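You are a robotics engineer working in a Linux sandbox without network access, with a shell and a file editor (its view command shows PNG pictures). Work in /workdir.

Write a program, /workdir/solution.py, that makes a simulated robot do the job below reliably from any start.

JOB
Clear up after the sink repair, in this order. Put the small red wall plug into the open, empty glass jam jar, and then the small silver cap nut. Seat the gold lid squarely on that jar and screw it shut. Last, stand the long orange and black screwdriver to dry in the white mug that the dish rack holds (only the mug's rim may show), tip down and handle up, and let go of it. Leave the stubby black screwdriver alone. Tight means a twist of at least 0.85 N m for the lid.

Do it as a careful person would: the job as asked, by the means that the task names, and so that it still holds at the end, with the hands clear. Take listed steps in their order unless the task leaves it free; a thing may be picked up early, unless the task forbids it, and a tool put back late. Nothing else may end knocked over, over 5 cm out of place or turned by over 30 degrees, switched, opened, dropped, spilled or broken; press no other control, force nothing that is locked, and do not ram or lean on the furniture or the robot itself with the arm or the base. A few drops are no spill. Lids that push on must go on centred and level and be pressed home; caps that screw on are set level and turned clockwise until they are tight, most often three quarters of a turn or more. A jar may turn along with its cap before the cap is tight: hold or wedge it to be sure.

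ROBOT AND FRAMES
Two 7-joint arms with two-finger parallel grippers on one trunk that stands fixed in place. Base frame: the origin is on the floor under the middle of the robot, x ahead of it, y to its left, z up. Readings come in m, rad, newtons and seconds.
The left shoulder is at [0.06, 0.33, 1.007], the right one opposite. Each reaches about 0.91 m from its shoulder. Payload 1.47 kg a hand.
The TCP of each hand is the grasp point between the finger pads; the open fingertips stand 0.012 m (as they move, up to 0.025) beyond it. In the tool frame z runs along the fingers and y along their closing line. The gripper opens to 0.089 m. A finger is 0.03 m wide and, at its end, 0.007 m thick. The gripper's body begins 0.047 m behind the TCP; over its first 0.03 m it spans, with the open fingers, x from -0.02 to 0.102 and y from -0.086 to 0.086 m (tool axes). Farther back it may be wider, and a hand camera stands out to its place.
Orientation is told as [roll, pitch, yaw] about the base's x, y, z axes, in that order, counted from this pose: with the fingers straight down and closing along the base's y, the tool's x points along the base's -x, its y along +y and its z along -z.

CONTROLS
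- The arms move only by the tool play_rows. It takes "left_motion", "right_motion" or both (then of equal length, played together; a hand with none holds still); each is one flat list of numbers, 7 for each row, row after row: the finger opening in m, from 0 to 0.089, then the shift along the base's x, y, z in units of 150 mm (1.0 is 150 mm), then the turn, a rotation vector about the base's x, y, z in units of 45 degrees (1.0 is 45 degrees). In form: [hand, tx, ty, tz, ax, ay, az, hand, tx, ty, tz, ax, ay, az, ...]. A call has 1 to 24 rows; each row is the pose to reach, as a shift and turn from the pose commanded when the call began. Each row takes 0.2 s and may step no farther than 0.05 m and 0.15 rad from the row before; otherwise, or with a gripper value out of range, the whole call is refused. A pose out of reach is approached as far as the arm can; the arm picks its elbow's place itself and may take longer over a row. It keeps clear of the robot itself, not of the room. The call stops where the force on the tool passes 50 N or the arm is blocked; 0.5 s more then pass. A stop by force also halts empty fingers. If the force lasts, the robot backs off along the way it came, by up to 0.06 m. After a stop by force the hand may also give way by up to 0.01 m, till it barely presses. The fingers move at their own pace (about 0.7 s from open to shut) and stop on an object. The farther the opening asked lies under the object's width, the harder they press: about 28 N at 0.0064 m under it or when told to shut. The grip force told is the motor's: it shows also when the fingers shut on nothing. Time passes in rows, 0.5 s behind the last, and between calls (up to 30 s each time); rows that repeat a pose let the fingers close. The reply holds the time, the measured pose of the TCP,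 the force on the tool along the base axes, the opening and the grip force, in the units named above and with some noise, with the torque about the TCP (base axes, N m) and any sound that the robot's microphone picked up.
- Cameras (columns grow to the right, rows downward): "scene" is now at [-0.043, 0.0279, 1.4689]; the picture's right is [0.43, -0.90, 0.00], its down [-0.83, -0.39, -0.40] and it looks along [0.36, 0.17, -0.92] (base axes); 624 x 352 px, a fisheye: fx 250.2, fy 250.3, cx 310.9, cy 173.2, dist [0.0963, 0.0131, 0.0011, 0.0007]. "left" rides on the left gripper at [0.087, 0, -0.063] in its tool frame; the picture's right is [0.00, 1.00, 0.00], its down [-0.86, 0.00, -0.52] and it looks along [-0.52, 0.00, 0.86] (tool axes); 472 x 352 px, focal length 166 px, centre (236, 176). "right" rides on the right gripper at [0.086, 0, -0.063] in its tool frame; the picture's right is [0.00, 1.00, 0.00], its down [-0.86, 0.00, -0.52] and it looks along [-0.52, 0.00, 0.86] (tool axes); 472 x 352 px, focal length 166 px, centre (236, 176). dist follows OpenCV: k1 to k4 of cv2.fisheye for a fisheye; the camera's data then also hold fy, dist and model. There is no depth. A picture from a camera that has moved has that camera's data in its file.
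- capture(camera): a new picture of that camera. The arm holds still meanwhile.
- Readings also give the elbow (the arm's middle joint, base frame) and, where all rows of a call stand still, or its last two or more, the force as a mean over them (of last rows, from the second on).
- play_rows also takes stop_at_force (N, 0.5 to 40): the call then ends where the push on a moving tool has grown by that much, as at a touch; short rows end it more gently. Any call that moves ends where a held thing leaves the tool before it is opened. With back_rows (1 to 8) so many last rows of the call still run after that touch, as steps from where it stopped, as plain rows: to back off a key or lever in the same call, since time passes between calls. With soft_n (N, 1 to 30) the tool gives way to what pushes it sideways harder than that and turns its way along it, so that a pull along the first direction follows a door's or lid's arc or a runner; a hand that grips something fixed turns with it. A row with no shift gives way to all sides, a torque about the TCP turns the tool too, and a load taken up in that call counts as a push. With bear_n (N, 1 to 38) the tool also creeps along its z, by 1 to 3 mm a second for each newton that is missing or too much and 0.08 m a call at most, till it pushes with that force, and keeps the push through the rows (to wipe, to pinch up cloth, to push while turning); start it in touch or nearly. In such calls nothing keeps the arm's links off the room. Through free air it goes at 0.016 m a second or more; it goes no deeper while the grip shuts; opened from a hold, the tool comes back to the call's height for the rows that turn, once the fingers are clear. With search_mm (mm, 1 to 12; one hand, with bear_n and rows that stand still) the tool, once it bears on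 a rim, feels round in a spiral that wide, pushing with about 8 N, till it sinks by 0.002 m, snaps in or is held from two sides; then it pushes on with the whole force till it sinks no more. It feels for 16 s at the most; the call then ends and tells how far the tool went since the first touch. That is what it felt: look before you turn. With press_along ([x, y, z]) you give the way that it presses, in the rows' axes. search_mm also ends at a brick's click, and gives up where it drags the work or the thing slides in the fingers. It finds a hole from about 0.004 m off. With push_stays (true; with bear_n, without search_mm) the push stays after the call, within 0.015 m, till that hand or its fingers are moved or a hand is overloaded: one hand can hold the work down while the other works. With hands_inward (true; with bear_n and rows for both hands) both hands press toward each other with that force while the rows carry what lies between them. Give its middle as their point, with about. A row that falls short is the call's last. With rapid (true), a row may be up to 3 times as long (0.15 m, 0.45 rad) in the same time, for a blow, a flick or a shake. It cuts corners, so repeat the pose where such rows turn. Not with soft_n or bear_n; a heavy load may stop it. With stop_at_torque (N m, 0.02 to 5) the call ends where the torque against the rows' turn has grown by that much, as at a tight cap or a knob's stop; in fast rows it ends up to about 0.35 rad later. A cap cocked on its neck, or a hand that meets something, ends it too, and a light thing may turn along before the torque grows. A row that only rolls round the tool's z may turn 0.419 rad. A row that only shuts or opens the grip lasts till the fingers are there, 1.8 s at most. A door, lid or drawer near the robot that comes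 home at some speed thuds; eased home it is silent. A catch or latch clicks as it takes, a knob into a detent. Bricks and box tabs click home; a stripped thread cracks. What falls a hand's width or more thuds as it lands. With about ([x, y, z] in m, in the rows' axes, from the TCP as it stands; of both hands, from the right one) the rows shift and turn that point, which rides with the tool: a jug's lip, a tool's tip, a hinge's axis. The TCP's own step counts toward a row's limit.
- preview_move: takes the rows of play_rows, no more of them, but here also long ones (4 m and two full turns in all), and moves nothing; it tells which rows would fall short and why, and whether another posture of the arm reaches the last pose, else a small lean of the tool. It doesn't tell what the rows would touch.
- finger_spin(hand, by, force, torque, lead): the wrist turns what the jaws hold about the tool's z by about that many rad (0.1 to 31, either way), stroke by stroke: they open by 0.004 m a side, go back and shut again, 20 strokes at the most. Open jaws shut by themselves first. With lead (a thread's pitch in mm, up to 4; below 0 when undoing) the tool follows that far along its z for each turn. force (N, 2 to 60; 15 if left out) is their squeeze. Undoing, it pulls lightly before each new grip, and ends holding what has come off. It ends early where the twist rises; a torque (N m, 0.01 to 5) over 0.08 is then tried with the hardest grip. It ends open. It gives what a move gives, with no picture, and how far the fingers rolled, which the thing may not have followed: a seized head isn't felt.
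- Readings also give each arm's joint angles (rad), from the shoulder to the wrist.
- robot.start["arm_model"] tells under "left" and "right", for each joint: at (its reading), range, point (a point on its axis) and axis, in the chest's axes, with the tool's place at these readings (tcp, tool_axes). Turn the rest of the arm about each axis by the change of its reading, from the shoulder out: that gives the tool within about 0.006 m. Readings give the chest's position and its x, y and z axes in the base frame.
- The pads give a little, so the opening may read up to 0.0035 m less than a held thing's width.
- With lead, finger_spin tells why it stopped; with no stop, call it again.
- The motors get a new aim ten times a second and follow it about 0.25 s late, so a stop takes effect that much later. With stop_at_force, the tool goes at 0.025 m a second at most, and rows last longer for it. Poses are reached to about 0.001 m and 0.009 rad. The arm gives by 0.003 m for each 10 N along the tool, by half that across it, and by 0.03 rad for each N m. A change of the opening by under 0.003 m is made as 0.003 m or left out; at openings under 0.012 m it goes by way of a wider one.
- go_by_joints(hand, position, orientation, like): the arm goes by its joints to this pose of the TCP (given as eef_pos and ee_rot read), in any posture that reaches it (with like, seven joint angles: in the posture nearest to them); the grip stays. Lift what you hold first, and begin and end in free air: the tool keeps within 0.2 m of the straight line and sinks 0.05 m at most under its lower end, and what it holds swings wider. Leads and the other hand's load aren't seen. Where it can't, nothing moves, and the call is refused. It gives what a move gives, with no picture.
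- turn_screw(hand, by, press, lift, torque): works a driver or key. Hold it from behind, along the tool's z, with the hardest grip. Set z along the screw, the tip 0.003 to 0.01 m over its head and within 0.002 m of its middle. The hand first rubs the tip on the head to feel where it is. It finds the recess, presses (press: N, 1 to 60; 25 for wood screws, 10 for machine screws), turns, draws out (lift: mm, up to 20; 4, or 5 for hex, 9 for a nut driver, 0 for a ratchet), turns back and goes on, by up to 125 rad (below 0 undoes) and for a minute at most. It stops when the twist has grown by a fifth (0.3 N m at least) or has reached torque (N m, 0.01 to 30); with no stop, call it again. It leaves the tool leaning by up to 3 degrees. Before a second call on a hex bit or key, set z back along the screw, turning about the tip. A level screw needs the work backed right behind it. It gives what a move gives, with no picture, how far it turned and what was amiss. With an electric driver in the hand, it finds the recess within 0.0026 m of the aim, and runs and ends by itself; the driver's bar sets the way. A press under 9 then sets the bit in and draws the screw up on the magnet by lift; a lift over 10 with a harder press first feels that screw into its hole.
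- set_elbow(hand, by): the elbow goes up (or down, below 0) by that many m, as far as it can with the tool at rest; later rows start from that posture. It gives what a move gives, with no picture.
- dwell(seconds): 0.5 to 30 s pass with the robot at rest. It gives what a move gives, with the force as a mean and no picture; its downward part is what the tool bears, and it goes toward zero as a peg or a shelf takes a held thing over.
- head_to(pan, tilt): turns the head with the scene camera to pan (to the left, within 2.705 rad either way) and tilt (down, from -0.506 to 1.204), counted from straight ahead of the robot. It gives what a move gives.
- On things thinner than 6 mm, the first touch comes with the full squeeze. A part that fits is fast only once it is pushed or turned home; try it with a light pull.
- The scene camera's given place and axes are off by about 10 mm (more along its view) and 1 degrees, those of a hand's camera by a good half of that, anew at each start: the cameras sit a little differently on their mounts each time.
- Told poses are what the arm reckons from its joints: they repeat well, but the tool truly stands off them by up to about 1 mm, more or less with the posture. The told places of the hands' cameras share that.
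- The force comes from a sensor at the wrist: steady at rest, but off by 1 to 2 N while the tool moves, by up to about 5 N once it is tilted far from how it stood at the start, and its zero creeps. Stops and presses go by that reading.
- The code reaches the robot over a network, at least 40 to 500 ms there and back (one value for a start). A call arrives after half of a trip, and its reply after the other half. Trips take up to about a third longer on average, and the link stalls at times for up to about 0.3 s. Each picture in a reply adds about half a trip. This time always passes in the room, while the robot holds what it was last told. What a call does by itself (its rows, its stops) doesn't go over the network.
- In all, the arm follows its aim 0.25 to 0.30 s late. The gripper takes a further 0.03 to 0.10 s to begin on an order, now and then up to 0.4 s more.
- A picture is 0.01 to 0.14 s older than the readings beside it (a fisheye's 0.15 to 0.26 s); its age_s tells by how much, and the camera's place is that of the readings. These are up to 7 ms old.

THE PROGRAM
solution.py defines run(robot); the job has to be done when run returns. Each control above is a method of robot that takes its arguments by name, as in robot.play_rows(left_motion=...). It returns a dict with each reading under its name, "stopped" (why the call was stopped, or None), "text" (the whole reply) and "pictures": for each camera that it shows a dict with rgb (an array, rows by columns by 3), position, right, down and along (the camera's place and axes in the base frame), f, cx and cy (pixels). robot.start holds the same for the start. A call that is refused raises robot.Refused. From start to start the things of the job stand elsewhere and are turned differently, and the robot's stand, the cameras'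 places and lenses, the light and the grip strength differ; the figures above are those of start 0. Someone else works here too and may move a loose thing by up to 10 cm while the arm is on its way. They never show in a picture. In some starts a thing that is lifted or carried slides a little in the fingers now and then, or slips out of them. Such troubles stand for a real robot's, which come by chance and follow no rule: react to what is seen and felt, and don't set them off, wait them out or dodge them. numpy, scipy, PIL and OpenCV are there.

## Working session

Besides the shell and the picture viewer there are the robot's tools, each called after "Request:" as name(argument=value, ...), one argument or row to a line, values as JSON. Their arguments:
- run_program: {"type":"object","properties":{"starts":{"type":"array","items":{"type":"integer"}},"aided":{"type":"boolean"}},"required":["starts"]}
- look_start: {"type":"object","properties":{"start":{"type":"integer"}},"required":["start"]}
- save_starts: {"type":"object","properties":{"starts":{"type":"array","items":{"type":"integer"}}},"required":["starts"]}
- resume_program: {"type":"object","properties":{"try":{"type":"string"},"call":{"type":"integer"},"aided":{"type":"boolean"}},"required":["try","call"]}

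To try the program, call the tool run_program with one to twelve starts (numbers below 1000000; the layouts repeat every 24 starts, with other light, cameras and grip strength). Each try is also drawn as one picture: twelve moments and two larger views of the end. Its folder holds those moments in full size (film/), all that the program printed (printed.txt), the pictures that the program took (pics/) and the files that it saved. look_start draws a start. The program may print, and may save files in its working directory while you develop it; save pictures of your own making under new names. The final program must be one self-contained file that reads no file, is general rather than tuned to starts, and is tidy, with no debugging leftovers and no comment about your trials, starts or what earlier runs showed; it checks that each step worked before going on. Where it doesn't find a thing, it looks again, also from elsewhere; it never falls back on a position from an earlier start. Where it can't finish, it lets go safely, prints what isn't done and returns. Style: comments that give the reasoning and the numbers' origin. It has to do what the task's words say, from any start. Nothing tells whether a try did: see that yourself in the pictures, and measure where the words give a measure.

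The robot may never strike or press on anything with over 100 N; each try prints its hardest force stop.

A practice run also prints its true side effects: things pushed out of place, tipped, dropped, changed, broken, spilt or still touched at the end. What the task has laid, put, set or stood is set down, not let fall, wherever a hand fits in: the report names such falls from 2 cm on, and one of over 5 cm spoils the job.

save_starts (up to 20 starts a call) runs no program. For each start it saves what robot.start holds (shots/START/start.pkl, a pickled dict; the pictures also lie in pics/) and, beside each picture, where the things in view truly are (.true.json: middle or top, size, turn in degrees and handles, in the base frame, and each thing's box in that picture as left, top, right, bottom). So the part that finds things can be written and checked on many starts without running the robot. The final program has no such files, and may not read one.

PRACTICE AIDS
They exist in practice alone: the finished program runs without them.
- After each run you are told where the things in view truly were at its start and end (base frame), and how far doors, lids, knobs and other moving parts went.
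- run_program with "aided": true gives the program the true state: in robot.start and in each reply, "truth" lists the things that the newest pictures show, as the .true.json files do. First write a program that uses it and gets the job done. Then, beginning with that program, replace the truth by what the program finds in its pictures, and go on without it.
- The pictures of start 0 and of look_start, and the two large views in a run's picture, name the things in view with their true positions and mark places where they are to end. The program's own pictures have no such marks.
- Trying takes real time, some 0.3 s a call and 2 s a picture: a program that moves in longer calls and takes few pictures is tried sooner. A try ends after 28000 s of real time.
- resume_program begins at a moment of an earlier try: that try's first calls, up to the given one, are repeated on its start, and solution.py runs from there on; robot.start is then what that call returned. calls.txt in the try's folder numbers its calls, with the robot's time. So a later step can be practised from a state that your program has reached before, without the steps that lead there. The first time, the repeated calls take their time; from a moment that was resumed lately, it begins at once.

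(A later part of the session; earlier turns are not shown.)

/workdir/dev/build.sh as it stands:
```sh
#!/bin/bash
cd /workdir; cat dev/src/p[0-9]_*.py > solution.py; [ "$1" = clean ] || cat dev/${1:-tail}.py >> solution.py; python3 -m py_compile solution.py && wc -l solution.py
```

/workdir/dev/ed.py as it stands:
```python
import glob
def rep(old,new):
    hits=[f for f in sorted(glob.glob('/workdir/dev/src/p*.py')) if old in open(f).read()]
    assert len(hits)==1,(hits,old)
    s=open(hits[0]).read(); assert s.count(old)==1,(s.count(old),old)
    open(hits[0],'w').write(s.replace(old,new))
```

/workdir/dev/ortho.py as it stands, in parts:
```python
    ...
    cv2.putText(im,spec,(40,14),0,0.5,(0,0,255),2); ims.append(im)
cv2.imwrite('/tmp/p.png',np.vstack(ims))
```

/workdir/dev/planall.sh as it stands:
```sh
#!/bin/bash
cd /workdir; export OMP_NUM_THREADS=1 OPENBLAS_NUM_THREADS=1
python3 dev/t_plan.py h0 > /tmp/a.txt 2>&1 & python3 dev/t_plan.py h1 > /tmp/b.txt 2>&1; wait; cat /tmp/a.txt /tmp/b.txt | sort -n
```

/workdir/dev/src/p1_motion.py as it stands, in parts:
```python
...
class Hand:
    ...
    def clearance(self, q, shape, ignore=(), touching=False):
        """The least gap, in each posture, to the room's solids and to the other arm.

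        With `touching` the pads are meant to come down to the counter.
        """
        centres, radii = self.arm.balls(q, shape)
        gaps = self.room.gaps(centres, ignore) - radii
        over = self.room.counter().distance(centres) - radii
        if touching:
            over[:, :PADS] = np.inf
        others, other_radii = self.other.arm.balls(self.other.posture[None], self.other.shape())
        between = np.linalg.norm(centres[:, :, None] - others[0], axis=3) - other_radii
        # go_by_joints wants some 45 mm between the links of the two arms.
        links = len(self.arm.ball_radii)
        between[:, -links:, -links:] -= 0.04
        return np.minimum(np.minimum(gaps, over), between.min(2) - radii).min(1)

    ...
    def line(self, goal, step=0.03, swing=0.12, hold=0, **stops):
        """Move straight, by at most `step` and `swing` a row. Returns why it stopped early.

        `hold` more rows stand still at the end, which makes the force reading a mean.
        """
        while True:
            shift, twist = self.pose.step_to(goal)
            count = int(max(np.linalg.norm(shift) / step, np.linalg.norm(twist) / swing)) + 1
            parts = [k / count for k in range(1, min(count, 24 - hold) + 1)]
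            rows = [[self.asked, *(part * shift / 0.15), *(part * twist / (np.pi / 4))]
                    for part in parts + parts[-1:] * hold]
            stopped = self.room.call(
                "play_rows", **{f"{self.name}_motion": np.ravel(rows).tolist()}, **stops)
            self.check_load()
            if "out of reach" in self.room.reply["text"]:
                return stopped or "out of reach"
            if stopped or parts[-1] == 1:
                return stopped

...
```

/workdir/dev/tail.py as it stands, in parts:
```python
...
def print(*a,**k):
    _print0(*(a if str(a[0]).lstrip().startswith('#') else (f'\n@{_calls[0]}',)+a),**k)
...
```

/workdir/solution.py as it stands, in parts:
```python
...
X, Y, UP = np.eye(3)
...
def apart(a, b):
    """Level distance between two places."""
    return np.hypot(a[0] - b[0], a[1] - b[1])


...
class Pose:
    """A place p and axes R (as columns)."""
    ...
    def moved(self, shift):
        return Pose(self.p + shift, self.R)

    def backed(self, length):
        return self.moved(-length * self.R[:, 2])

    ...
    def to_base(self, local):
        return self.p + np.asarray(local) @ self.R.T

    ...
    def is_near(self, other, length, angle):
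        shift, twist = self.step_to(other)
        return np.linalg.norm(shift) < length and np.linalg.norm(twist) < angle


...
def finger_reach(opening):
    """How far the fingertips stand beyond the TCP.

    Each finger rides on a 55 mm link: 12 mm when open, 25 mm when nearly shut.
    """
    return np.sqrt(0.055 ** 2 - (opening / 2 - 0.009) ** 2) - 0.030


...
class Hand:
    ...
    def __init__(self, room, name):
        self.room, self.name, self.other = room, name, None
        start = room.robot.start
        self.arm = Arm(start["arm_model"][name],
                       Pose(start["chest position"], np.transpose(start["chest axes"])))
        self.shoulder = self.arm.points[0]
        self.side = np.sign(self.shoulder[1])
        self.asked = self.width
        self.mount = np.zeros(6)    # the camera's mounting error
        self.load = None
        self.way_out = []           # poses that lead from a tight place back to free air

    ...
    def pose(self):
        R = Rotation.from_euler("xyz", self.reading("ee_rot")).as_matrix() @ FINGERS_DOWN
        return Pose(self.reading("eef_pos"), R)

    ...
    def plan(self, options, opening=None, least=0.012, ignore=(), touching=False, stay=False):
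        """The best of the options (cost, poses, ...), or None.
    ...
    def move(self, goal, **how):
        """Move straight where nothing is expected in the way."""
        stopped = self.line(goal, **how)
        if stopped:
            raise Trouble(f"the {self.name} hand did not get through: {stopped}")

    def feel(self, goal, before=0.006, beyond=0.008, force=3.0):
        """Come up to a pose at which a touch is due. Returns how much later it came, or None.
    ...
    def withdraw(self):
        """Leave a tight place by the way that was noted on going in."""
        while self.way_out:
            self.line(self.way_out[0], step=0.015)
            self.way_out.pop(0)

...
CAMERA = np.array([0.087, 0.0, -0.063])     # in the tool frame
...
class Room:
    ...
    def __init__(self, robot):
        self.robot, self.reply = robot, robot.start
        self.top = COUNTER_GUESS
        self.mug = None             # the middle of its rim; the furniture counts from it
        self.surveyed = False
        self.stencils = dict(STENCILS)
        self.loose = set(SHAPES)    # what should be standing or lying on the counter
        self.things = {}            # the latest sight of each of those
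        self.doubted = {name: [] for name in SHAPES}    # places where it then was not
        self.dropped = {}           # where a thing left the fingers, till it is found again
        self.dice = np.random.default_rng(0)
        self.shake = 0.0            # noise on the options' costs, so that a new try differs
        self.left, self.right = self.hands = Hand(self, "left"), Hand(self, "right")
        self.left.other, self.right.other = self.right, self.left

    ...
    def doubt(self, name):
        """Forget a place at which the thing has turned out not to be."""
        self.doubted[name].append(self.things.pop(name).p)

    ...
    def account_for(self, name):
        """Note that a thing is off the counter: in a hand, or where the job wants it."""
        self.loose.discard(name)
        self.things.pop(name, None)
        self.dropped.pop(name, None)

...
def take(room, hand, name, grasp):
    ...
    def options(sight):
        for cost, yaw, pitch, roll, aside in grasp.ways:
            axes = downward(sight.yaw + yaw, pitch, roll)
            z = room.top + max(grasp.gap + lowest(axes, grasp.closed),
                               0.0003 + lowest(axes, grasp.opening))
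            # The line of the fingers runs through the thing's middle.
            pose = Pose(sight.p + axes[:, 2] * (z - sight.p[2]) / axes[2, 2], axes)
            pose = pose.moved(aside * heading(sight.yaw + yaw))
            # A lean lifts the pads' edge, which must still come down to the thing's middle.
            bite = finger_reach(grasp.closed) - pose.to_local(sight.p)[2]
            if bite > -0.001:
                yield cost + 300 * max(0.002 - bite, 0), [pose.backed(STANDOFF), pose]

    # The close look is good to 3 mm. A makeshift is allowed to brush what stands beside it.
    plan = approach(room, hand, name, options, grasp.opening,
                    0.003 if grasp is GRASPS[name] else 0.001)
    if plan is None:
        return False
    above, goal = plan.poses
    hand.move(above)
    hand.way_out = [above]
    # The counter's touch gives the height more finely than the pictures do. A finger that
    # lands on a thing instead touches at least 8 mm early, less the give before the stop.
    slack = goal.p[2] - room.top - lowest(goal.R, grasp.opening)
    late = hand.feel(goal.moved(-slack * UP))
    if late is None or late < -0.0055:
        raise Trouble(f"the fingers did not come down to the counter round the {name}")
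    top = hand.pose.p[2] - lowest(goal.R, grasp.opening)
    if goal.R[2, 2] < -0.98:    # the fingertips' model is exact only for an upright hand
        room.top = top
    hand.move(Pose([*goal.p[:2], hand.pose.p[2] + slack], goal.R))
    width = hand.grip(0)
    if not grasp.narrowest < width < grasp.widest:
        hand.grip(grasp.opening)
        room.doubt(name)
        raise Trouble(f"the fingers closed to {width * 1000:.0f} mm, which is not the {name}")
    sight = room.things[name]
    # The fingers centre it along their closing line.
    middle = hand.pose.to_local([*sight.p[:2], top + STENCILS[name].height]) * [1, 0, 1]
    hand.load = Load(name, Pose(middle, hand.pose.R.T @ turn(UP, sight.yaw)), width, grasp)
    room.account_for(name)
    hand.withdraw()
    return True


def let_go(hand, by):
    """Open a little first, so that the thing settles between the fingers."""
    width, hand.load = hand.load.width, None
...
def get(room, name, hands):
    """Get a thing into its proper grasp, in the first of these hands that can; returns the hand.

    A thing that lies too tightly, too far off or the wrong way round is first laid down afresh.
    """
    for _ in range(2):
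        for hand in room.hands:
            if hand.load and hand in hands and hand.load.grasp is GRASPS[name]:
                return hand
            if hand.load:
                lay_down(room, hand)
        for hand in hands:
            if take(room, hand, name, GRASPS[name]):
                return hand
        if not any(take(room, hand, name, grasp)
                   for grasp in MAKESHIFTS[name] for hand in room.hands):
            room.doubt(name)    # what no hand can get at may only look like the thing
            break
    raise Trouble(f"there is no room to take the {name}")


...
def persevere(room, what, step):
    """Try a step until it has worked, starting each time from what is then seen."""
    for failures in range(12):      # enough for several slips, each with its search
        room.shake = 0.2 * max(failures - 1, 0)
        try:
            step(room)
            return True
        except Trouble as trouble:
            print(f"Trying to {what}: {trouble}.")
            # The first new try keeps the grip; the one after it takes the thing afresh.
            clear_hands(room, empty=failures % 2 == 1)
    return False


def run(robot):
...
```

View /workdir/runs/034_start114/film.png

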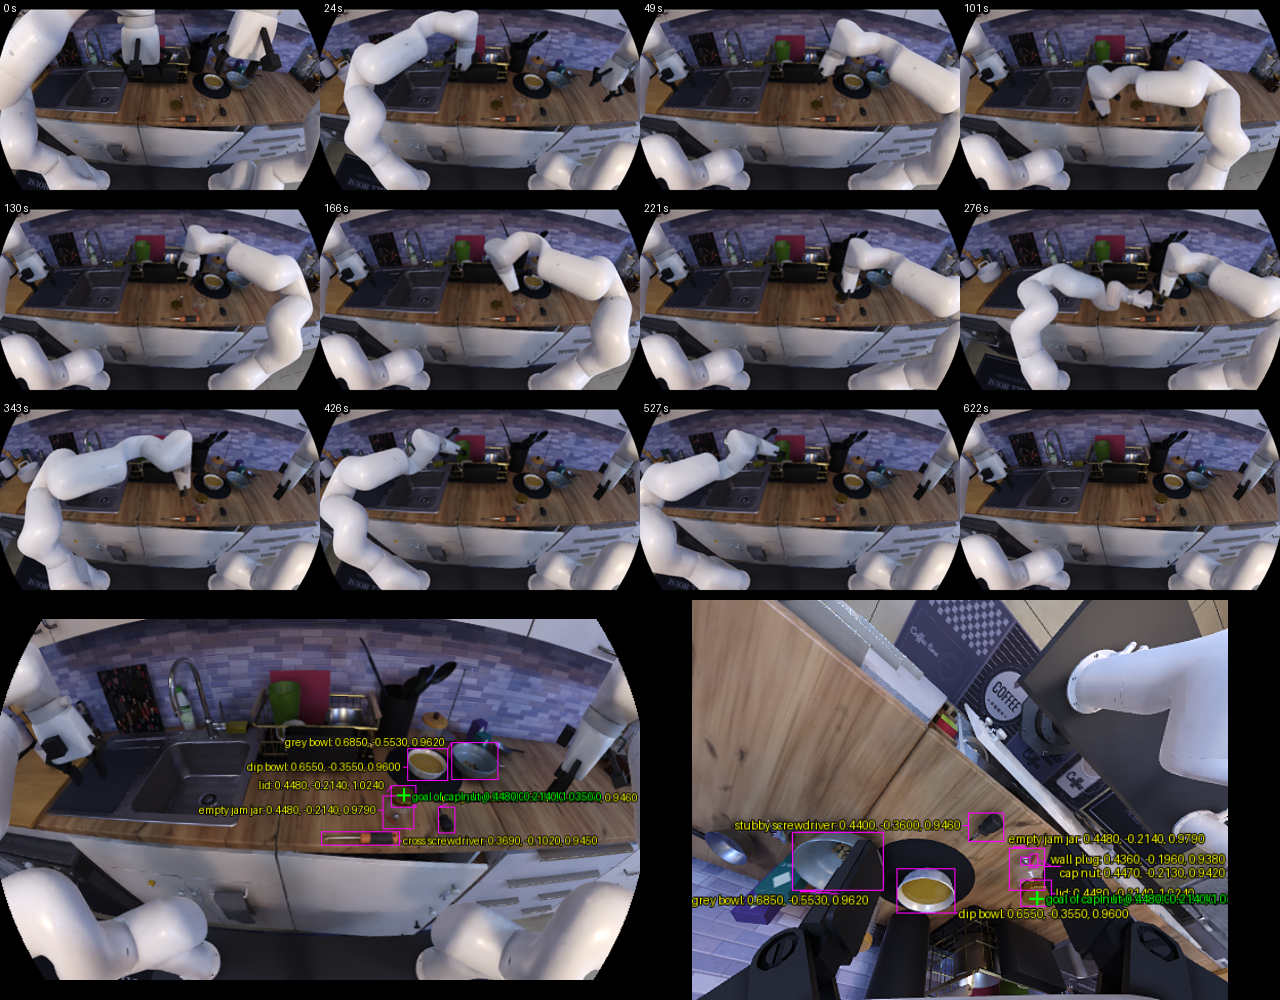

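```bash
cd /workdir; cat > /tmp/g.py <<'EOF'
import sys,json; sys.path.insert(0,'/workdir')
from solution import *
np.set_printoptions(precision=3,suppress=True)
C=np.array([[0,1,0],[-0.857,0,-0.515],[-0.515,0,0.857]]).T
def tool(f):
    c=json.load(open(f)); A=np.array([c['right'],c['down'],c['along']]).T; R=A@C.T
    return Pose(np.array(c['position'])-R@CAMERA,R)
for n in ('189','203','217','231','244','257','268','282','295','308','318','329'):
    P=tool(f'/workdir/runs/034_start114/pics/{n}_left.json'); G=P.backed(-0.085)
    tips=[G.to_base([0,s*0.0325,finger_reach(0.058)]) for s in (-1,1)]
    print(n,G.p,'z axis',P.R[:,2],'tips',tips)
print()
for n in ('235','253','272','288','307','324'):
    P=tool(f'/workdir/runs/034_start117/pics/{n}_left.json'); G=P.backed(-0.085)
    print(n,G.p,'z axis',P.R[:,2],'x axis',P.R[:,0])
def sheet(run,names,out):
    ims=[]
    for n in names:
        im=cv2.imread(f'/workdir/runs/{run}/pics/{n}_left.png'); cv2.putText(im,run[-3:]+' '+n,(4,14),0,0.5,(0,255,255),1); ims.append(im)
    return ims
ims=sheet('034_start114',['189','257','329'],0)+sheet('034_start117',['235','253','272','288','307','324'],0)
cv2.imwrite('/tmp/p.png',np.vstack([np.hstack(ims[i:i+3]) for i in range(0,9,3)]))
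EOF
python3 /tmp/g.py; sed -n 755,835p solution.py
```

```text
189 [ 0.372 -0.157  0.962] z axis [ 0.196  0.06  -0.979] tips [array([ 0.408, -0.155,  0.947]), array([ 0.344, -0.156,  0.934])]
203 [ 0.367 -0.159  0.961] z axis [ 0.196  0.053 -0.979] tips [array([ 0.403, -0.158,  0.947]), array([ 0.34 , -0.158,  0.934])]
217 [ 0.359 -0.159  0.965] z axis [ 0.388  0.038 -0.921] tips [array([ 0.397, -0.159,  0.958]), array([ 0.338, -0.157,  0.933])]
231 [ 0.365 -0.161  0.961] z axis [ 0.194  0.05  -0.98 ] tips [array([ 0.401, -0.159,  0.947]), array([ 0.337, -0.16 ,  0.934])]
244 [ 0.369 -0.16   0.962] z axis [ 0.198  0.057 -0.978] tips [array([ 0.405, -0.158,  0.947]), array([ 0.341, -0.159,  0.935])]
257 [ 0.36  -0.159  0.965] z axis [ 0.39   0.041 -0.92 ] tips [array([ 0.399, -0.159,  0.958]), array([ 0.339, -0.157,  0.933])]
268 [ 0.361 -0.16   0.965] z axis [ 0.388  0.051 -0.92 ] tips [array([ 0.399, -0.159,  0.958]), array([ 0.339, -0.158,  0.932])]
282 [ 0.365 -0.161  0.962] z axis [ 0.198  0.052 -0.979] tips [array([ 0.401, -0.159,  0.947]), array([ 0.337, -0.159,  0.934])]
295 [ 0.362 -0.162  0.966] z axis [ 0.382  0.17  -0.908] tips [array([ 0.4  , -0.16 ,  0.959]), array([ 0.34 , -0.157,  0.934])]
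308 [ 0.361 -0.16   0.965] z axis [ 0.39   0.048 -0.919] tips [array([ 0.399, -0.159,  0.958]), array([ 0.339, -0.158,  0.933])]
318 [ 0.36  -0.16   0.965] z axis [ 0.392  0.049 -0.919] tips [array([ 0.399, -0.159,  0.958]), array([ 0.339, -0.158,  0.933])]
329 [ 0.36  -0.161  0.965] z axis [ 0.389  0.049 -0.92 ] tips [array([ 0.398, -0.16 ,  0.958]), array([ 0.338, -0.159,  0.933])]

235 [0.462 0.138 0.959] z axis [ 0.174 -0.01  -0.985] x axis [-0.983  0.053 -0.174]
253 [0.485 0.129 0.959] z axis [ 0.095 -0.147 -0.984] x axis [-0.549  0.817 -0.175]
272 [ 0.533 -0.098  0.967] z axis [-0.015 -0.433 -0.901] x axis [-0.901 -0.384  0.2  ]
288 [0.512 0.067 0.96 ] z axis [ 0.085  0.146 -0.986] x axis [-0.493 -0.854 -0.169]
307 [0.557 0.18  0.96 ] z axis [-0.032 -0.172 -0.984] x axis [ 0.179  0.968 -0.175]
324 [0.595 0.208 0.958] z axis [-0.001 -0.054 -0.998] x axis [-0.01   0.998 -0.054]
        def posed(values):
            return np.c_[values[:, :2], np.full(len(values), z)], turn(values[:, 2:], UP)

        # The search is flat, so it is off by more the higher the stencil is draped.
        span = 0.003 + 0.25 * self.points[:, 2].max()
        (x, y, yaw), score = self.refine(view, posed, self.search(view, points, allowed),
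                                         (span, span, 0.1 if len(self.yaws) > 1 else 0))
        return Sight(np.array([x, y, z]), yaw, score)

    def near(self, view, top, place, within):
        """The thing's sight no farther than `within` from a place, or None."""
        (x, y), reach = place[:2], within + self.reach
        points = grid(x - reach, x + reach, y - reach, y + reach, top + self.height, 0.002)
        sight = self.find(view, points, apart(points.T, place).T < within)
        return sight if sight.score > self.least else None


Sight = namedtuple("Sight", "p yaw score")
ALL_ROUND = np.radians(np.arange(0, 360, 10))

# Sizes as measured on the things themselves. Heights count from the counter.
JAR_HEIGHT, LID_HEIGHT, LID_SEAT = 0.098, 0.015, 0.088     # the lid's foot sinks to its seat
MUG_HEIGHT, MUG_FLOOR = 0.121, 0.033
DRIVER_TIP = 0.158      # from the middle of the black grip, which is the driver's origin

# Each thing as rods along its own x: (from, to, radius, height).
SHAPES = {
    "driver": [(-0.027, 0.042, 0.017, 0.032), (0.060, 0.156, 0.004, 0.020)],
    "stubby": [(-0.010, 0.010, 0.019, 0.034), (0.030, 0.064, 0.004, 0.021)],
    "jar": [(0, 0, 0.038, LID_SEAT + LID_HEIGHT)],
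    "lid": [(0, 0, 0.0325, LID_HEIGHT)],
    "plug": [(-0.015, 0.015, 0.005, 0.010)],
    "nut": [(0, 0, 0.010, 0.016)],
}

STENCILS = {
    # Along x: orange cap, black grip, orange collar, steel shaft.
    "driver": Stencil(
        0.015, ALL_ROUND, 0.58,
        ("black", 0.7, strip(-0.027, 0.027, -0.01, 0, 0.01, rod=0.015),
         strip(-0.024, 0.024, 0.019, 0.024), strip(-0.024, 0.024, -0.019, -0.024),
         strip(0.031, 0.040, -0.005, 0.005, rod=0.012)),
        ("orange", 0.6, strip(0.031, 0.055, -0.007, 0, 0.007, rod=0.011),
         strip(0.033, 0.054, -0.018, 0.018), strip(0.066, 0.075, -0.008, 0.008)),
        ("orange", 0.5, strip(-0.037, -0.031, -0.008, 0, 0.008, rod=0.015),
         strip(-0.027, -0.021, -0.008, 0, 0.008, rod=0.016)),
        ("other", 0.3, strip(0.070, 0.150, -0.001, 0.001), strip(0.070, 0.150, -0.008, 0.008))),
    "stubby": Stencil(
        0.016, ALL_ROUND[::2], 0.6,
        ("black", 0.7, strip(-0.018, 0.018, -0.01, 0, 0.01), *arcs(3, 0.034, 0.040)),
        ("other", 0.8, strip(-0.018, 0.018, -0.01, 0, 0.01), *arcs(8, 0.042, 0.048)),
        ("other", 0.4, strip(0.036, 0.06, -0.001, 0.001), strip(0.042, 0.06, -0.012, 0.012))),
    # The glass hardly shows, but the thin gilt collar round its neck does.
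    "jar": Stencil(0.0816, [0.0], 0.4, *[("gilt", 0.5, *sector) for sector in zip(
        arcs(3, 0.030, 0.0315), arcs(3, 0.024, 0.026), arcs(3, 0.036, 0.038))]),
    # The lid's shaded side counts less than its top, so its outline centres 3/4 of the way up.
    "lid": Stencil(0.0115, [0.0], 0.55, (
        "gold", 0.8, arcs(1, 0.012, 0.024, 0.029, 0.031)[0], *arcs(6, 0.034, 0.036, 0.042))),
    "plug": Stencil(0.004, ALL_ROUND[:18], 0.6, (
        "red", 0.7, strip(-0.018, 0.018, -0.002, 0.002), strip(-0.018, 0.018, 0.008, 0.011),
        strip(-0.018, 0.018, -0.008, -0.011), strip(0.023, 0.029, 0), strip(-0.023, -0.029, 0))),
    # Bare wood all round tells the nut from a screwdriver's shaft or a bowl's rim.
    "nut": Stencil(0.006, [0.0], 0.52,
                   ("steel", 0.8, arcs(1, 0.003, 0.006, 0.008)[0], *arcs(2, 0.014, 0.018)),
                   ("other", 0.8, arcs(1, 0.003, 0.006, 0.008)[0], *arcs(12, 0.017, 0.021))),
    # The rack's rail may hide the near third of the rim, so only the far sectors count.
    "mug": Stencil(MUG_HEIGHT, [0.0], 0.8, *[("white", 0.3, *sector) for sector in zip(
        arcs(8, 0.037, 0.0395), arcs(8, 0.043, 0.046)) if sector[0][:, 0].max() > 0.001]),
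}

# A thing that lies against another has no bare wood beside it, so a second search asks less.
CROWDED = {
    "driver": Stencil(0.015, ALL_ROUND, 0.62, *STENCILS["driver"].cues[1:3], (
        "black", 0.7, strip(-0.027, 0.027, -0.01, 0, 0.01, rod=0.015),
        strip(0.031, 0.040, -0.005, 0.005, rod=0.012))),
    "nut": Stencil(0.006, [0.0], 0.55, (
        "steel", 0.8, arcs(1, 0.003, 0.006, 0.008)[0], *arcs(6, 0.013, 0.016))),
}

LID_ON_JAR = Stencil(LID_SEAT + STENCILS["lid"].height, [0.0], 0.55, *STENCILS["lid"].cues)
```

View /tmp/p.png

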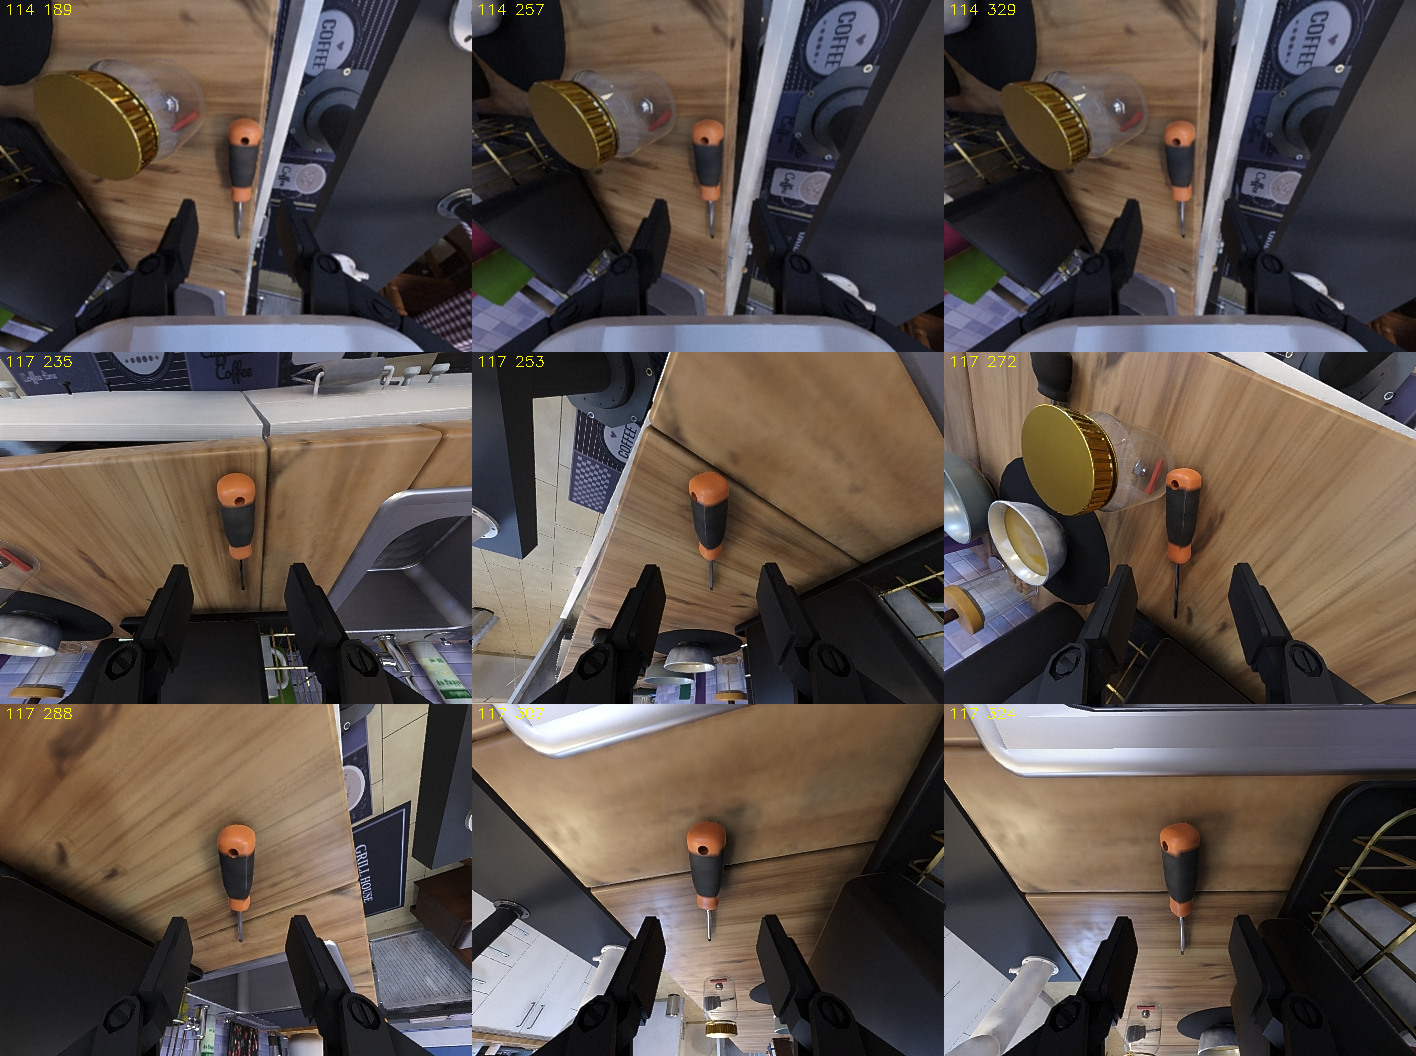

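```bash
cd /workdir; cp -r dev/src dev/src_v2; python3 - <<'EOF'
import sys; sys.path.insert(0,'dev')
from ed import rep
rep('''        self.dice = np.random.default_rng(0)
''','''        self.tried = []             # grasping poses that have failed since the last good grasp
        self.dice = np.random.default_rng(0)
''')
rep('''            if bite > -0.001:
                yield cost''','''            # What has just failed is not tried again; the ways lie at least 0.1 rad apart.
            if bite > -0.001 and not any(pose.is_near(old, 0.01, 0.09) for old in room.tried):
                yield cost''')
rep('''    above, goal = plan.poses
    hand.move(above)
    hand.way_out = [above]
    # The counter's touch''','''    above, goal = plan.poses
    room.tried.append(goal)
    hand.move(above)
    hand.way_out = [above]
    # The counter's touch''')
rep('''    late = hand.feel(goal.moved(-slack * UP))
    if late is None or late < -0.0055:
''','''    touch = goal.moved(-slack * UP)
    late = hand.feel(touch)
    if late is None:    # the lower finger is past the counter's edge, so the known height must do
        hand.move(touch)
    elif late < -0.0055:
''')
rep('''    room.account_for(name)
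    hand.withdraw()
    return True


def let_go''','''    room.account_for(name)
    room.tried.clear()
    hand.withdraw()
    return True


def let_go''')
rep('''            room.doubt(name)    # what no hand can get at may only look like the thing
''','''            room.doubt(name)    # what no hand can get at may only look like the thing
            room.tried.clear()
''')
rep('''    for failures in range(12):      # enough for several slips, each with its search
        room.shake = 0.2 * max(failures - 1, 0)
''','''    for failures in range(20):      # enough for several slips, each with its search
        room.shake = 0.2 * np.clip(failures - 1, 0, 5)      # at most one clear drawback's worth
''')
EOF
dev/build.sh clean; diff dev/final_v2.py solution.py; awk 'length>100' solution.py; dev/planall.sh; md5sum solution.py
```

```text
1702 solution.py
897a898
>         self.tried = []             # grasping poses that have failed since the last good grasp
1182c1183,1184
<             if bite > -0.001:
---
>             # What has just failed is not tried again; the ways lie at least 0.1 rad apart.
>             if bite > -0.001 and not any(pose.is_near(old, 0.01, 0.09) for old in room.tried):
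1190a1193
>     room.tried.append(goal)
1196,1197c1199,1203
<     late = hand.feel(goal.moved(-slack * UP))
<     if late is None or late < -0.0055:
---
>     touch = goal.moved(-slack * UP)
>     late = hand.feel(touch)
>     if late is None:    # the lower finger is past the counter's edge, so the known height must do
>         hand.move(touch)
>     elif late < -0.0055:
1212a1219
>     room.tried.clear()
1273a1281
>             room.tried.clear()
1673,1674c1681,1682
<     for failures in range(12):      # enough for several slips, each with its search
<         room.shake = 0.2 * max(failures - 1, 0)
---
>     for failures in range(20):      # enough for several slips, each with its search
>         room.shake = 0.2 * np.clip(failures - 1, 0, 5)      # at most one clear drawback's worth
0 [0.74 0.2 ] plug 0.3 | nut 0.2 | seat 0.2 | screw 1.5 | driver 1.1 calls 105 cpu 19
1 [0.78 0.15] plug 0.3 | nut 1.7 | seat 0.2 | screw 1.5 | driver 1.3++ calls 106 cpu 19
2 [0.84 0.1 ] plug 1.0 | nut 0.2 | seat 0.2 | screw 1.5 | driver 1.7+ calls 104 cpu 19
3 [0.84 0.15] plug 0.2 | nut 1.1 | seat 0.2 | screw 1.4 | driver 1.9+ calls 104 cpu 13
4 [0.84 0.15] plug 1.2+ | nut 1.7 | seat 0.3+ | screw 1.4 | LAY | driver 1.6+ calls 118 cpu 20
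5 [0.78 0.15] plug 0.6 | nut 1.9 | seat 0.2+ | screw 1.5 | driver 1.3+ calls 108 cpu 20
6 [0.74 0.1 ] plug 0.2 | nut 0.1 | seat 0.2+ | screw 1.5 | driver 1.3+ calls 108 cpu 19
7 [0.84 0.1 ] plug 0.2 | nut 0.3 | seat 0.3+ | screw 1.4 | driver 1.6 calls 106 cpu 18
8 [0.84 0.1 ] plug 0.4 | nut 1.1 | seat 0.2+ | screw 1.5 | driver 1.5+ calls 106 cpu 18
9 [0.78 0.15] plug 0.2 | nut 0.5 | seat 0.2+ | screw 1.4 | driver 1.2 calls 106 cpu 18
10 [0.78 0.15] plug 1.2 | nut 0.8 | seat 0.2+ | screw 1.5 | driver 1.2 calls 110 cpu 20
11 [0.78 0.15] plug 2.2 | nut 0.4 | seat 0.2 | screw 1.5 | driver 1.2 calls 106 cpu 19
12 [0.74 0.15] plug 2.5+ | nut 0.1 | seat 0.1+ | screw 1.5 | driver 1.2 calls 106 cpu 17
13 [0.78 0.15] plug 0.2 | nut 0.2 | seat 0.2+ | screw 1.4 | LAY | driver 1.3++ calls 122 cpu 20
14 [0.78 0.15] plug 0.3 | nut 0.2 | seat 0.2+ | screw 1.4 | driver 2.0+ calls 107 cpu 14
15 [0.84 0.1 ] plug FAIL(take:122 the fingers closed to 9 mm, whic) | nut 0.5 | seat 0.2+ | screw 1.4 | driver 1.6 calls 101 cpu 19
16 [0.78 0.15] plug 1.0 | nut 0.2 | seat 0.2+ | screw 1.4 | driver 1.2 calls 101 cpu 17
17 [0.78 0.15] plug 0.2 | nut 0.8 | seat 0.2+ | screw 1.4 | driver 1.2 calls 102 cpu 17
18 [0.74 0.1 ] plug 0.2 | nut 0.1 | seat 0.2+ | screw 1.5 | driver 2.2+ calls 107 cpu 14
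19 [0.74 0.15] plug FAIL(take:122 the fingers closed to 0 mm, whic) | nut 0.4 | seat 0.7++ | screw 1.4 | driver 1.3++ calls 103 cpu 18
20 [0.78 0.2 ] plug 0.3 | nut 0.1 | seat 0.1 | screw 1.4 | driver 1.3+ calls 105 cpu 12
21 [0.78 0.15] plug 0.7 | nut 1.7 | seat 0.2+ | screw 1.5 | driver 1.2 calls 107 cpu 18
22 [0.78 0.15] plug 1.3 | nut 0.2 | seat 0.2+ | screw 1.4 | driver 1.3 calls 104 cpu 17
23 [0.78 0.15] plug 0.2 | nut 0.3 | seat 0.4+ | screw 1.4 | driver 2.4+ calls 105 cpu 14
abdb0b15c572b2a16b64824240e57487  solution.py
```

Request:
run_program(
  starts=[114,107],
  aided=false,
)

```text
start 114: the program ran to its end; ended at 935 s after 351 calls; force stops 1, the hardest at 50 N; side effects: none; picture: runs/035_start114/film.png
truly, at the start (base frame, m): wall plug middle [0.382, 0.096, 0.935], turned -147.0 degrees; empty jam jar middle [0.446, -0.214, 0.979], turned -174.0 degrees; cap nut middle [0.541, -0.126, 0.938], turned -145.0 degrees; cross screwdriver middle [0.369, -0.102, 0.945], turned 89.0 degrees; lid middle [0.47, -0.09, 0.937], turned 0.0 degrees
truly, at the end (base frame, m): wall plug middle [0.444, -0.209, 0.938], turned -121.0 degrees; empty jam jar middle [0.446, -0.214, 0.979], turned -174.0 degrees; cap nut middle [0.619, -0.112, 0.938], turned -167.0 degrees; cross screwdriver middle [0.369, -0.102, 0.945], turned 89.0 degrees; stubby screwdriver middle [0.44, -0.36, 0.946], turned 0.0 degrees; grey bowl middle [0.685, -0.553, 0.962], turned 0.0 degrees; dip bowl middle [0.655, -0.355, 0.96], turned 0.0 degrees
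truly, parts that move: sink tap spout turns from 0 (shut) to 60 (open) degrees: 0 at the start, 0 to 0 on the way, 0 at the end; glass wall cupboard flap turns from 0 (shut) to 85 (open) degrees: 0 at the start, 0 to 0 on the way, 0 at the end; sink tap lever turns from 0 (shut) to 40 (open) degrees: 0 at the start, 0 to 0 on the way, 0 at the end
Trying to put the cap nut into the jar: the fingers closed to 0 mm, which is not the nut.
Trying to put the cap nut into the jar: there is no room to take the nut.
Trying to put the cap nut into the jar: there is no room to take the nut.
Trying to put the cap nut into the jar: the nut was not found.
Trying to put the cap nut into the jar: there is no room to take the nut.
Trying to put the cap nut into the jar: there is no room to take the nut.
Trying to put the cap nut into the jar: the nut was not found.
Trying to put the cap nut into the jar: there is no room to take the nut.
Trying to put the cap nut into the jar: there is no room to take the nut.
Trying to put the cap nut into the jar: the nut was not found.
Trying to put the cap nut into the jar: there is no room to take the nut.
Trying to put the cap nut into the jar: there is no room to take the nut.
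Trying to put the cap nut into the jar: there is no room to take the nut.
Trying to put the cap nut into the jar: the nut was not found.
Trying to put the cap nut into the jar: there is no room to take the nut.
Trying to put the cap nut into the jar: the left arm was stopped: stopped (left hand): the force on the tool passed its limit at 50 N (the readings are from after the stop); the commanded pose is now the measured one.
Trying to put the cap nut into the jar: there is no room to take the nut.
Trying to put the cap nut into the jar: the nut was not found.
Trying to put the cap nut into the jar: there is no room to take the nut.
Trying to put the cap nut into the jar: there is no room to take the nut.
Not done: put the cap nut into the jar; seat the lid; screw the lid tight; stand the screwdriver in the mug.

start 107: the program ran to its end; ended at 1129 s after 545 calls; force stops 0; side effects: jam jar was pushed out of place; jam jar/cap is still touched; picture: runs/035_start107/film.png
truly, at the start (base frame, m): empty jam jar middle [0.484, -0.208, 0.979], turned -57.0 degrees; cap nut middle [0.465, -0.072, 0.938], turned 91.0 degrees; cross screwdriver middle [0.504, 0.138, 0.945], turned -1.0 degrees; lid middle [0.52, -0.04, 0.937], turned 0.0 degrees; stubby screwdriver middle [0.49, -0.31, 0.946], turned 0.0 degrees
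truly, at the end (base frame, m): wall plug middle [0.316, -0.55, 1.105], turned -104.0 degrees; empty jam jar middle [0.321, -0.535, 1.145], turned 33.0 degrees; cap nut middle [0.313, -0.562, 1.11], turned 138.0 degrees; cross screwdriver middle [0.504, 0.138, 0.945], turned -1.0 degrees; lid middle [0.323, -0.531, 1.191], turned 60.0 degrees; stubby screwdriver middle [0.49, -0.31, 0.946], turned 0.0 degrees
truly, parts that move: glass wall cupboard flap turns from 0 (shut) to 85 (open) degrees: 0 at the start, 0 to 0 on the way, 0 at the end; sink tap spout turns from 0 (shut) to 60 (open) degrees: 0 at the start, 0 to 0 on the way, 0 at the end
right hand has no room or reach for its next pose.
Trying to seat the lid: the jar was not found.
Trying to seat the lid: the jar was not found.
While clearing the right hand: the right hand has no room or reach for its next pose.
While clearing the right hand: the right hand has no room or reach for its next pose.
While clearing the right hand: the right hand has no room or reach for its next pose.
Trying to seat the lid: the jar was not found.
Trying to seat the lid: the jar was not found.
While clearing the right hand: the right hand has no room or reach for its next pose.
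While clearing the right hand: the right hand has no room or reach for its next pose.
While clearing the right hand: the right hand has no room or reach for its next pose.
Trying to seat the lid: the jar was not found.
Trying to seat the lid: the jar was not found.
While clearing the right hand: the right hand has no room or reach for its next pose.
While clearing the right hand: the right hand has no room or reach for its next pose.
While clearing the right hand: the right hand has no room or reach for its next pose.
Trying to seat the lid: the jar was not found.
Trying to seat the lid: the jar was not found.
While clearing the right hand: the right hand has no room or reach for its next pose.
While clearing the right hand: the right hand has no room or reach for its next pose.
While clearing the right hand: the right hand has no room or reach for its next pose.
Trying to seat the lid: the jar was not found.
Trying to seat the lid: the jar was not found.
While clearing the right hand: the right hand has no room or reach for its next pose.
While clearing the right hand: the right hand has no room or reach for its next pose.
While clearing the right hand: the right hand has no room or reach for its next pose.
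Trying to seat the lid: the jar was not found.
Trying to seat the lid: the jar was not found.
While clearing the right hand: the right hand has no room or reach for its next pose.
While clearing the right hand: the right hand has no room or reach for its next pose.
While clearing the right hand: the right hand has no room or reach for its next pose.
While clearing the right hand: the right hand has no room or reach for its next pose.
While clearing the right hand: the right hand has no room or reach for its next pose.
While clearing the right hand: the right hand has no room or reach for its next pose.
Not done: seat the lid; screw the lid tight; stand the screwdriver in the mug.
```

```bash
cd /workdir; head -12 runs/035_start107/printed.txt; ls runs/035_start107/pics | grep png | head -70 | tr '\n' ' '; echo; sed -n '85,260p' runs/035_start107/calls.txt | tr '\n' ';' | sed 's/play_rows/pr/g;s/go_by_joints/GO/g'
```

```text
Trying to put the wall plug into the jar: the fingers did not come down to the counter round the plug.
Trying to seat the lid: the lid came down on nothing.
Trying to seat the lid: the jar was not found.
While clearing the right hand: the right hand has no room or reach for its next pose.
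While clearing the right hand: the right hand has no room or reach for its next pose.
While clearing the right hand: the right hand has no room or reach for its next pose.
Trying to seat the lid: the jar was not found.
Trying to seat the lid: the jar was not found.
While clearing the right hand: the right hand has no room or reach for its next pose.
While clearing the right hand: the right hand has no room or reach for its next pose.
While clearing the right hand: the right hand has no room or reach for its next pose.
Trying to seat the lid: the jar was not found.
000_left.png 000_right.png 000_scene.png 003_left.png 006_left.png 008_left.png 011_left.png 013_left.png 017_left.png 021_left.png 023_left.png 027_right.png 029_right.png 031_right.png 034_right.png 036_right.png 038_right.png 045_left.png 052_left.png 056_left.png 068_left.png 072_left.png 079_left.png 087_right.png 097_right.png 100_right.png 107_right.png 112_right.png 121_right.png 130_right.png 132_right.png 134_right.png 136_right.png 139_right.png 141_right.png 143_right.png 145_right.png 148_right.png 150_right.png 153_right.png 156_right.png 158_right.png 160_right.png 162_right.png 165_right.png 167_right.png 169_right.png 171_right.png 175_right.png 177_right.png 180_right.png 183_right.png 185_right.png 187_right.png 189_right.png 191_right.png 194_right.png 196_right.png 198_right.png 200_right.png 203_right.png 206_right.png 208_right.png 210_right.png 213_right.png 215_right.png 217_right.png 219_right.png 221_right.png 224_right.png 
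85 170.9 s GO;86 172.4 s pr;87 172.6 s capture;88 175.4 s GO;89 177.2 s GO;90 178.6 s pr;91 178.8 s capture;92 180.6 s pr;93 184.8 s pr;94 187.1 s pr;95 188.0 s pr;96 189.8 s pr;97 191.7 s pr;98 193.7 s GO;99 193.9 s capture;100 195.6 s pr;101 197.1 s pr;102 198.0 s pr;103 203.5 s pr;104 205.2 s pr;105 206.9 s GO;106 207.0 s capture;107 209.2 s GO;108 209.4 s capture;109 211.8 s GO;110 212.0 s capture;111 214.6 s GO;112 214.8 s capture;113 218.8 s GO;114 219.0 s capture;115 222.8 s GO;116 223.0 s capture;117 227.1 s GO;118 227.2 s capture;119 229.9 s GO;120 230.1 s capture;121 234.0 s GO;122 234.1 s capture;123 237.9 s GO;124 238.0 s capture;125 241.7 s GO;126 244.2 s GO;127 244.4 s capture;128 249.2 s GO;129 249.4 s capture;130 254.7 s GO;131 254.9 s capture;132 256.6 s GO;133 256.8 s capture;134 258.8 s GO;135 259.0 s capture;136 262.7 s GO;137 262.9 s capture;138 267.2 s GO;139 267.4 s capture;140 272.0 s GO;141 272.2 s capture;142 275.7 s GO;143 275.9 s capture;144 279.6 s GO;145 281.5 s GO;146 281.7 s capture;147 285.4 s GO;148 285.6 s capture;149 290.1 s GO;150 292.1 s GO;151 292.3 s capture;152 296.4 s GO;153 296.6 s capture;154 299.9 s GO;155 300.1 s capture;156 304.2 s GO;157 304.4 s capture;158 308.3 s GO;159 308.4 s capture;160 311.7 s GO;161 311.9 s capture;162 315.8 s GO;163 315.9 s capture;164 320.7 s GO;165 320.9 s capture;166 325.1 s GO;167 325.3 s capture;168 329.4 s GO;169 329.7 s capture;170 332.9 s GO;171 333.1 s capture;172 338.2 s GO;173 339.3 s GO;174 339.5 s capture;175 342.7 s GO;176 342.9 s capture;177 347.8 s GO;178 348.0 s capture;179 351.5 s GO;180 351.7 s capture;181 354.4 s GO;182 354.6 s capture;183 357.2 s GO;184 357.4 s capture;185 364.8 s GO;186 365.0 s capture;187 369.1 s GO;188 369.2 s capture;189 372.8 s GO;190 373.0 s capture;191 376.5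 s GO;192 376.7 s capture;193 379.2 s GO;194 379.4 s capture;195 384.1 s GO;196 384.3 s capture;197 388.2 s GO;198 388.4 s capture;199 391.7 s GO;200 391.9 s capture;201 393.7 s GO;202 393.9 s capture;203 396.0 s GO;204 396.1 s capture;205 399.1 s GO;206 399.3 s capture;207 404.2 s GO;208 404.4 s capture;209 407.9 s GO;210 408.1 s capture;211 411.7 s GO;212 411.8 s capture;213 416.7 s GO;214 416.9 s capture;215 421.1 s GO;216 421.3 s capture;217 425.8 s GO;218 428.6 s GO;219 428.9 s capture;220 432.3 s GO;221 432.5 s capture;222 437.9 s GO;223 438.1 s capture;224 442.0 s GO;225 442.2 s capture;226 446.7 s GO;227 446.9 s capture;228 451.7 s GO;229 451.8 s capture;230 457.3 s GO;231 457.5 s capture;232 461.2 s GO;233 461.4 s capture;234 463.8 s GO;235 464.0 s capture;236 468.2 s GO;237 468.4 s capture;238 471.4 s GO;239 471.6 s capture;240 476.3 s GO;241 477.4 s GO;242 477.5 s capture;243 481.6 s GO;244 481.8 s capture;245 486.1 s GO;246 486.3 s capture;247 489.0 s GO;248 489.2 s capture;249 493.8 s GO;250 493.9 s capture;251 498.2 s GO;252 498.4 s capture;253 502.6 s GO;254 502.8 s capture;255 507.1 s GO;256 507.2 s capture;257 510.7 s GO;258 510.9 s capture;259 513.0 s GO;260 515.6 s GO;
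```

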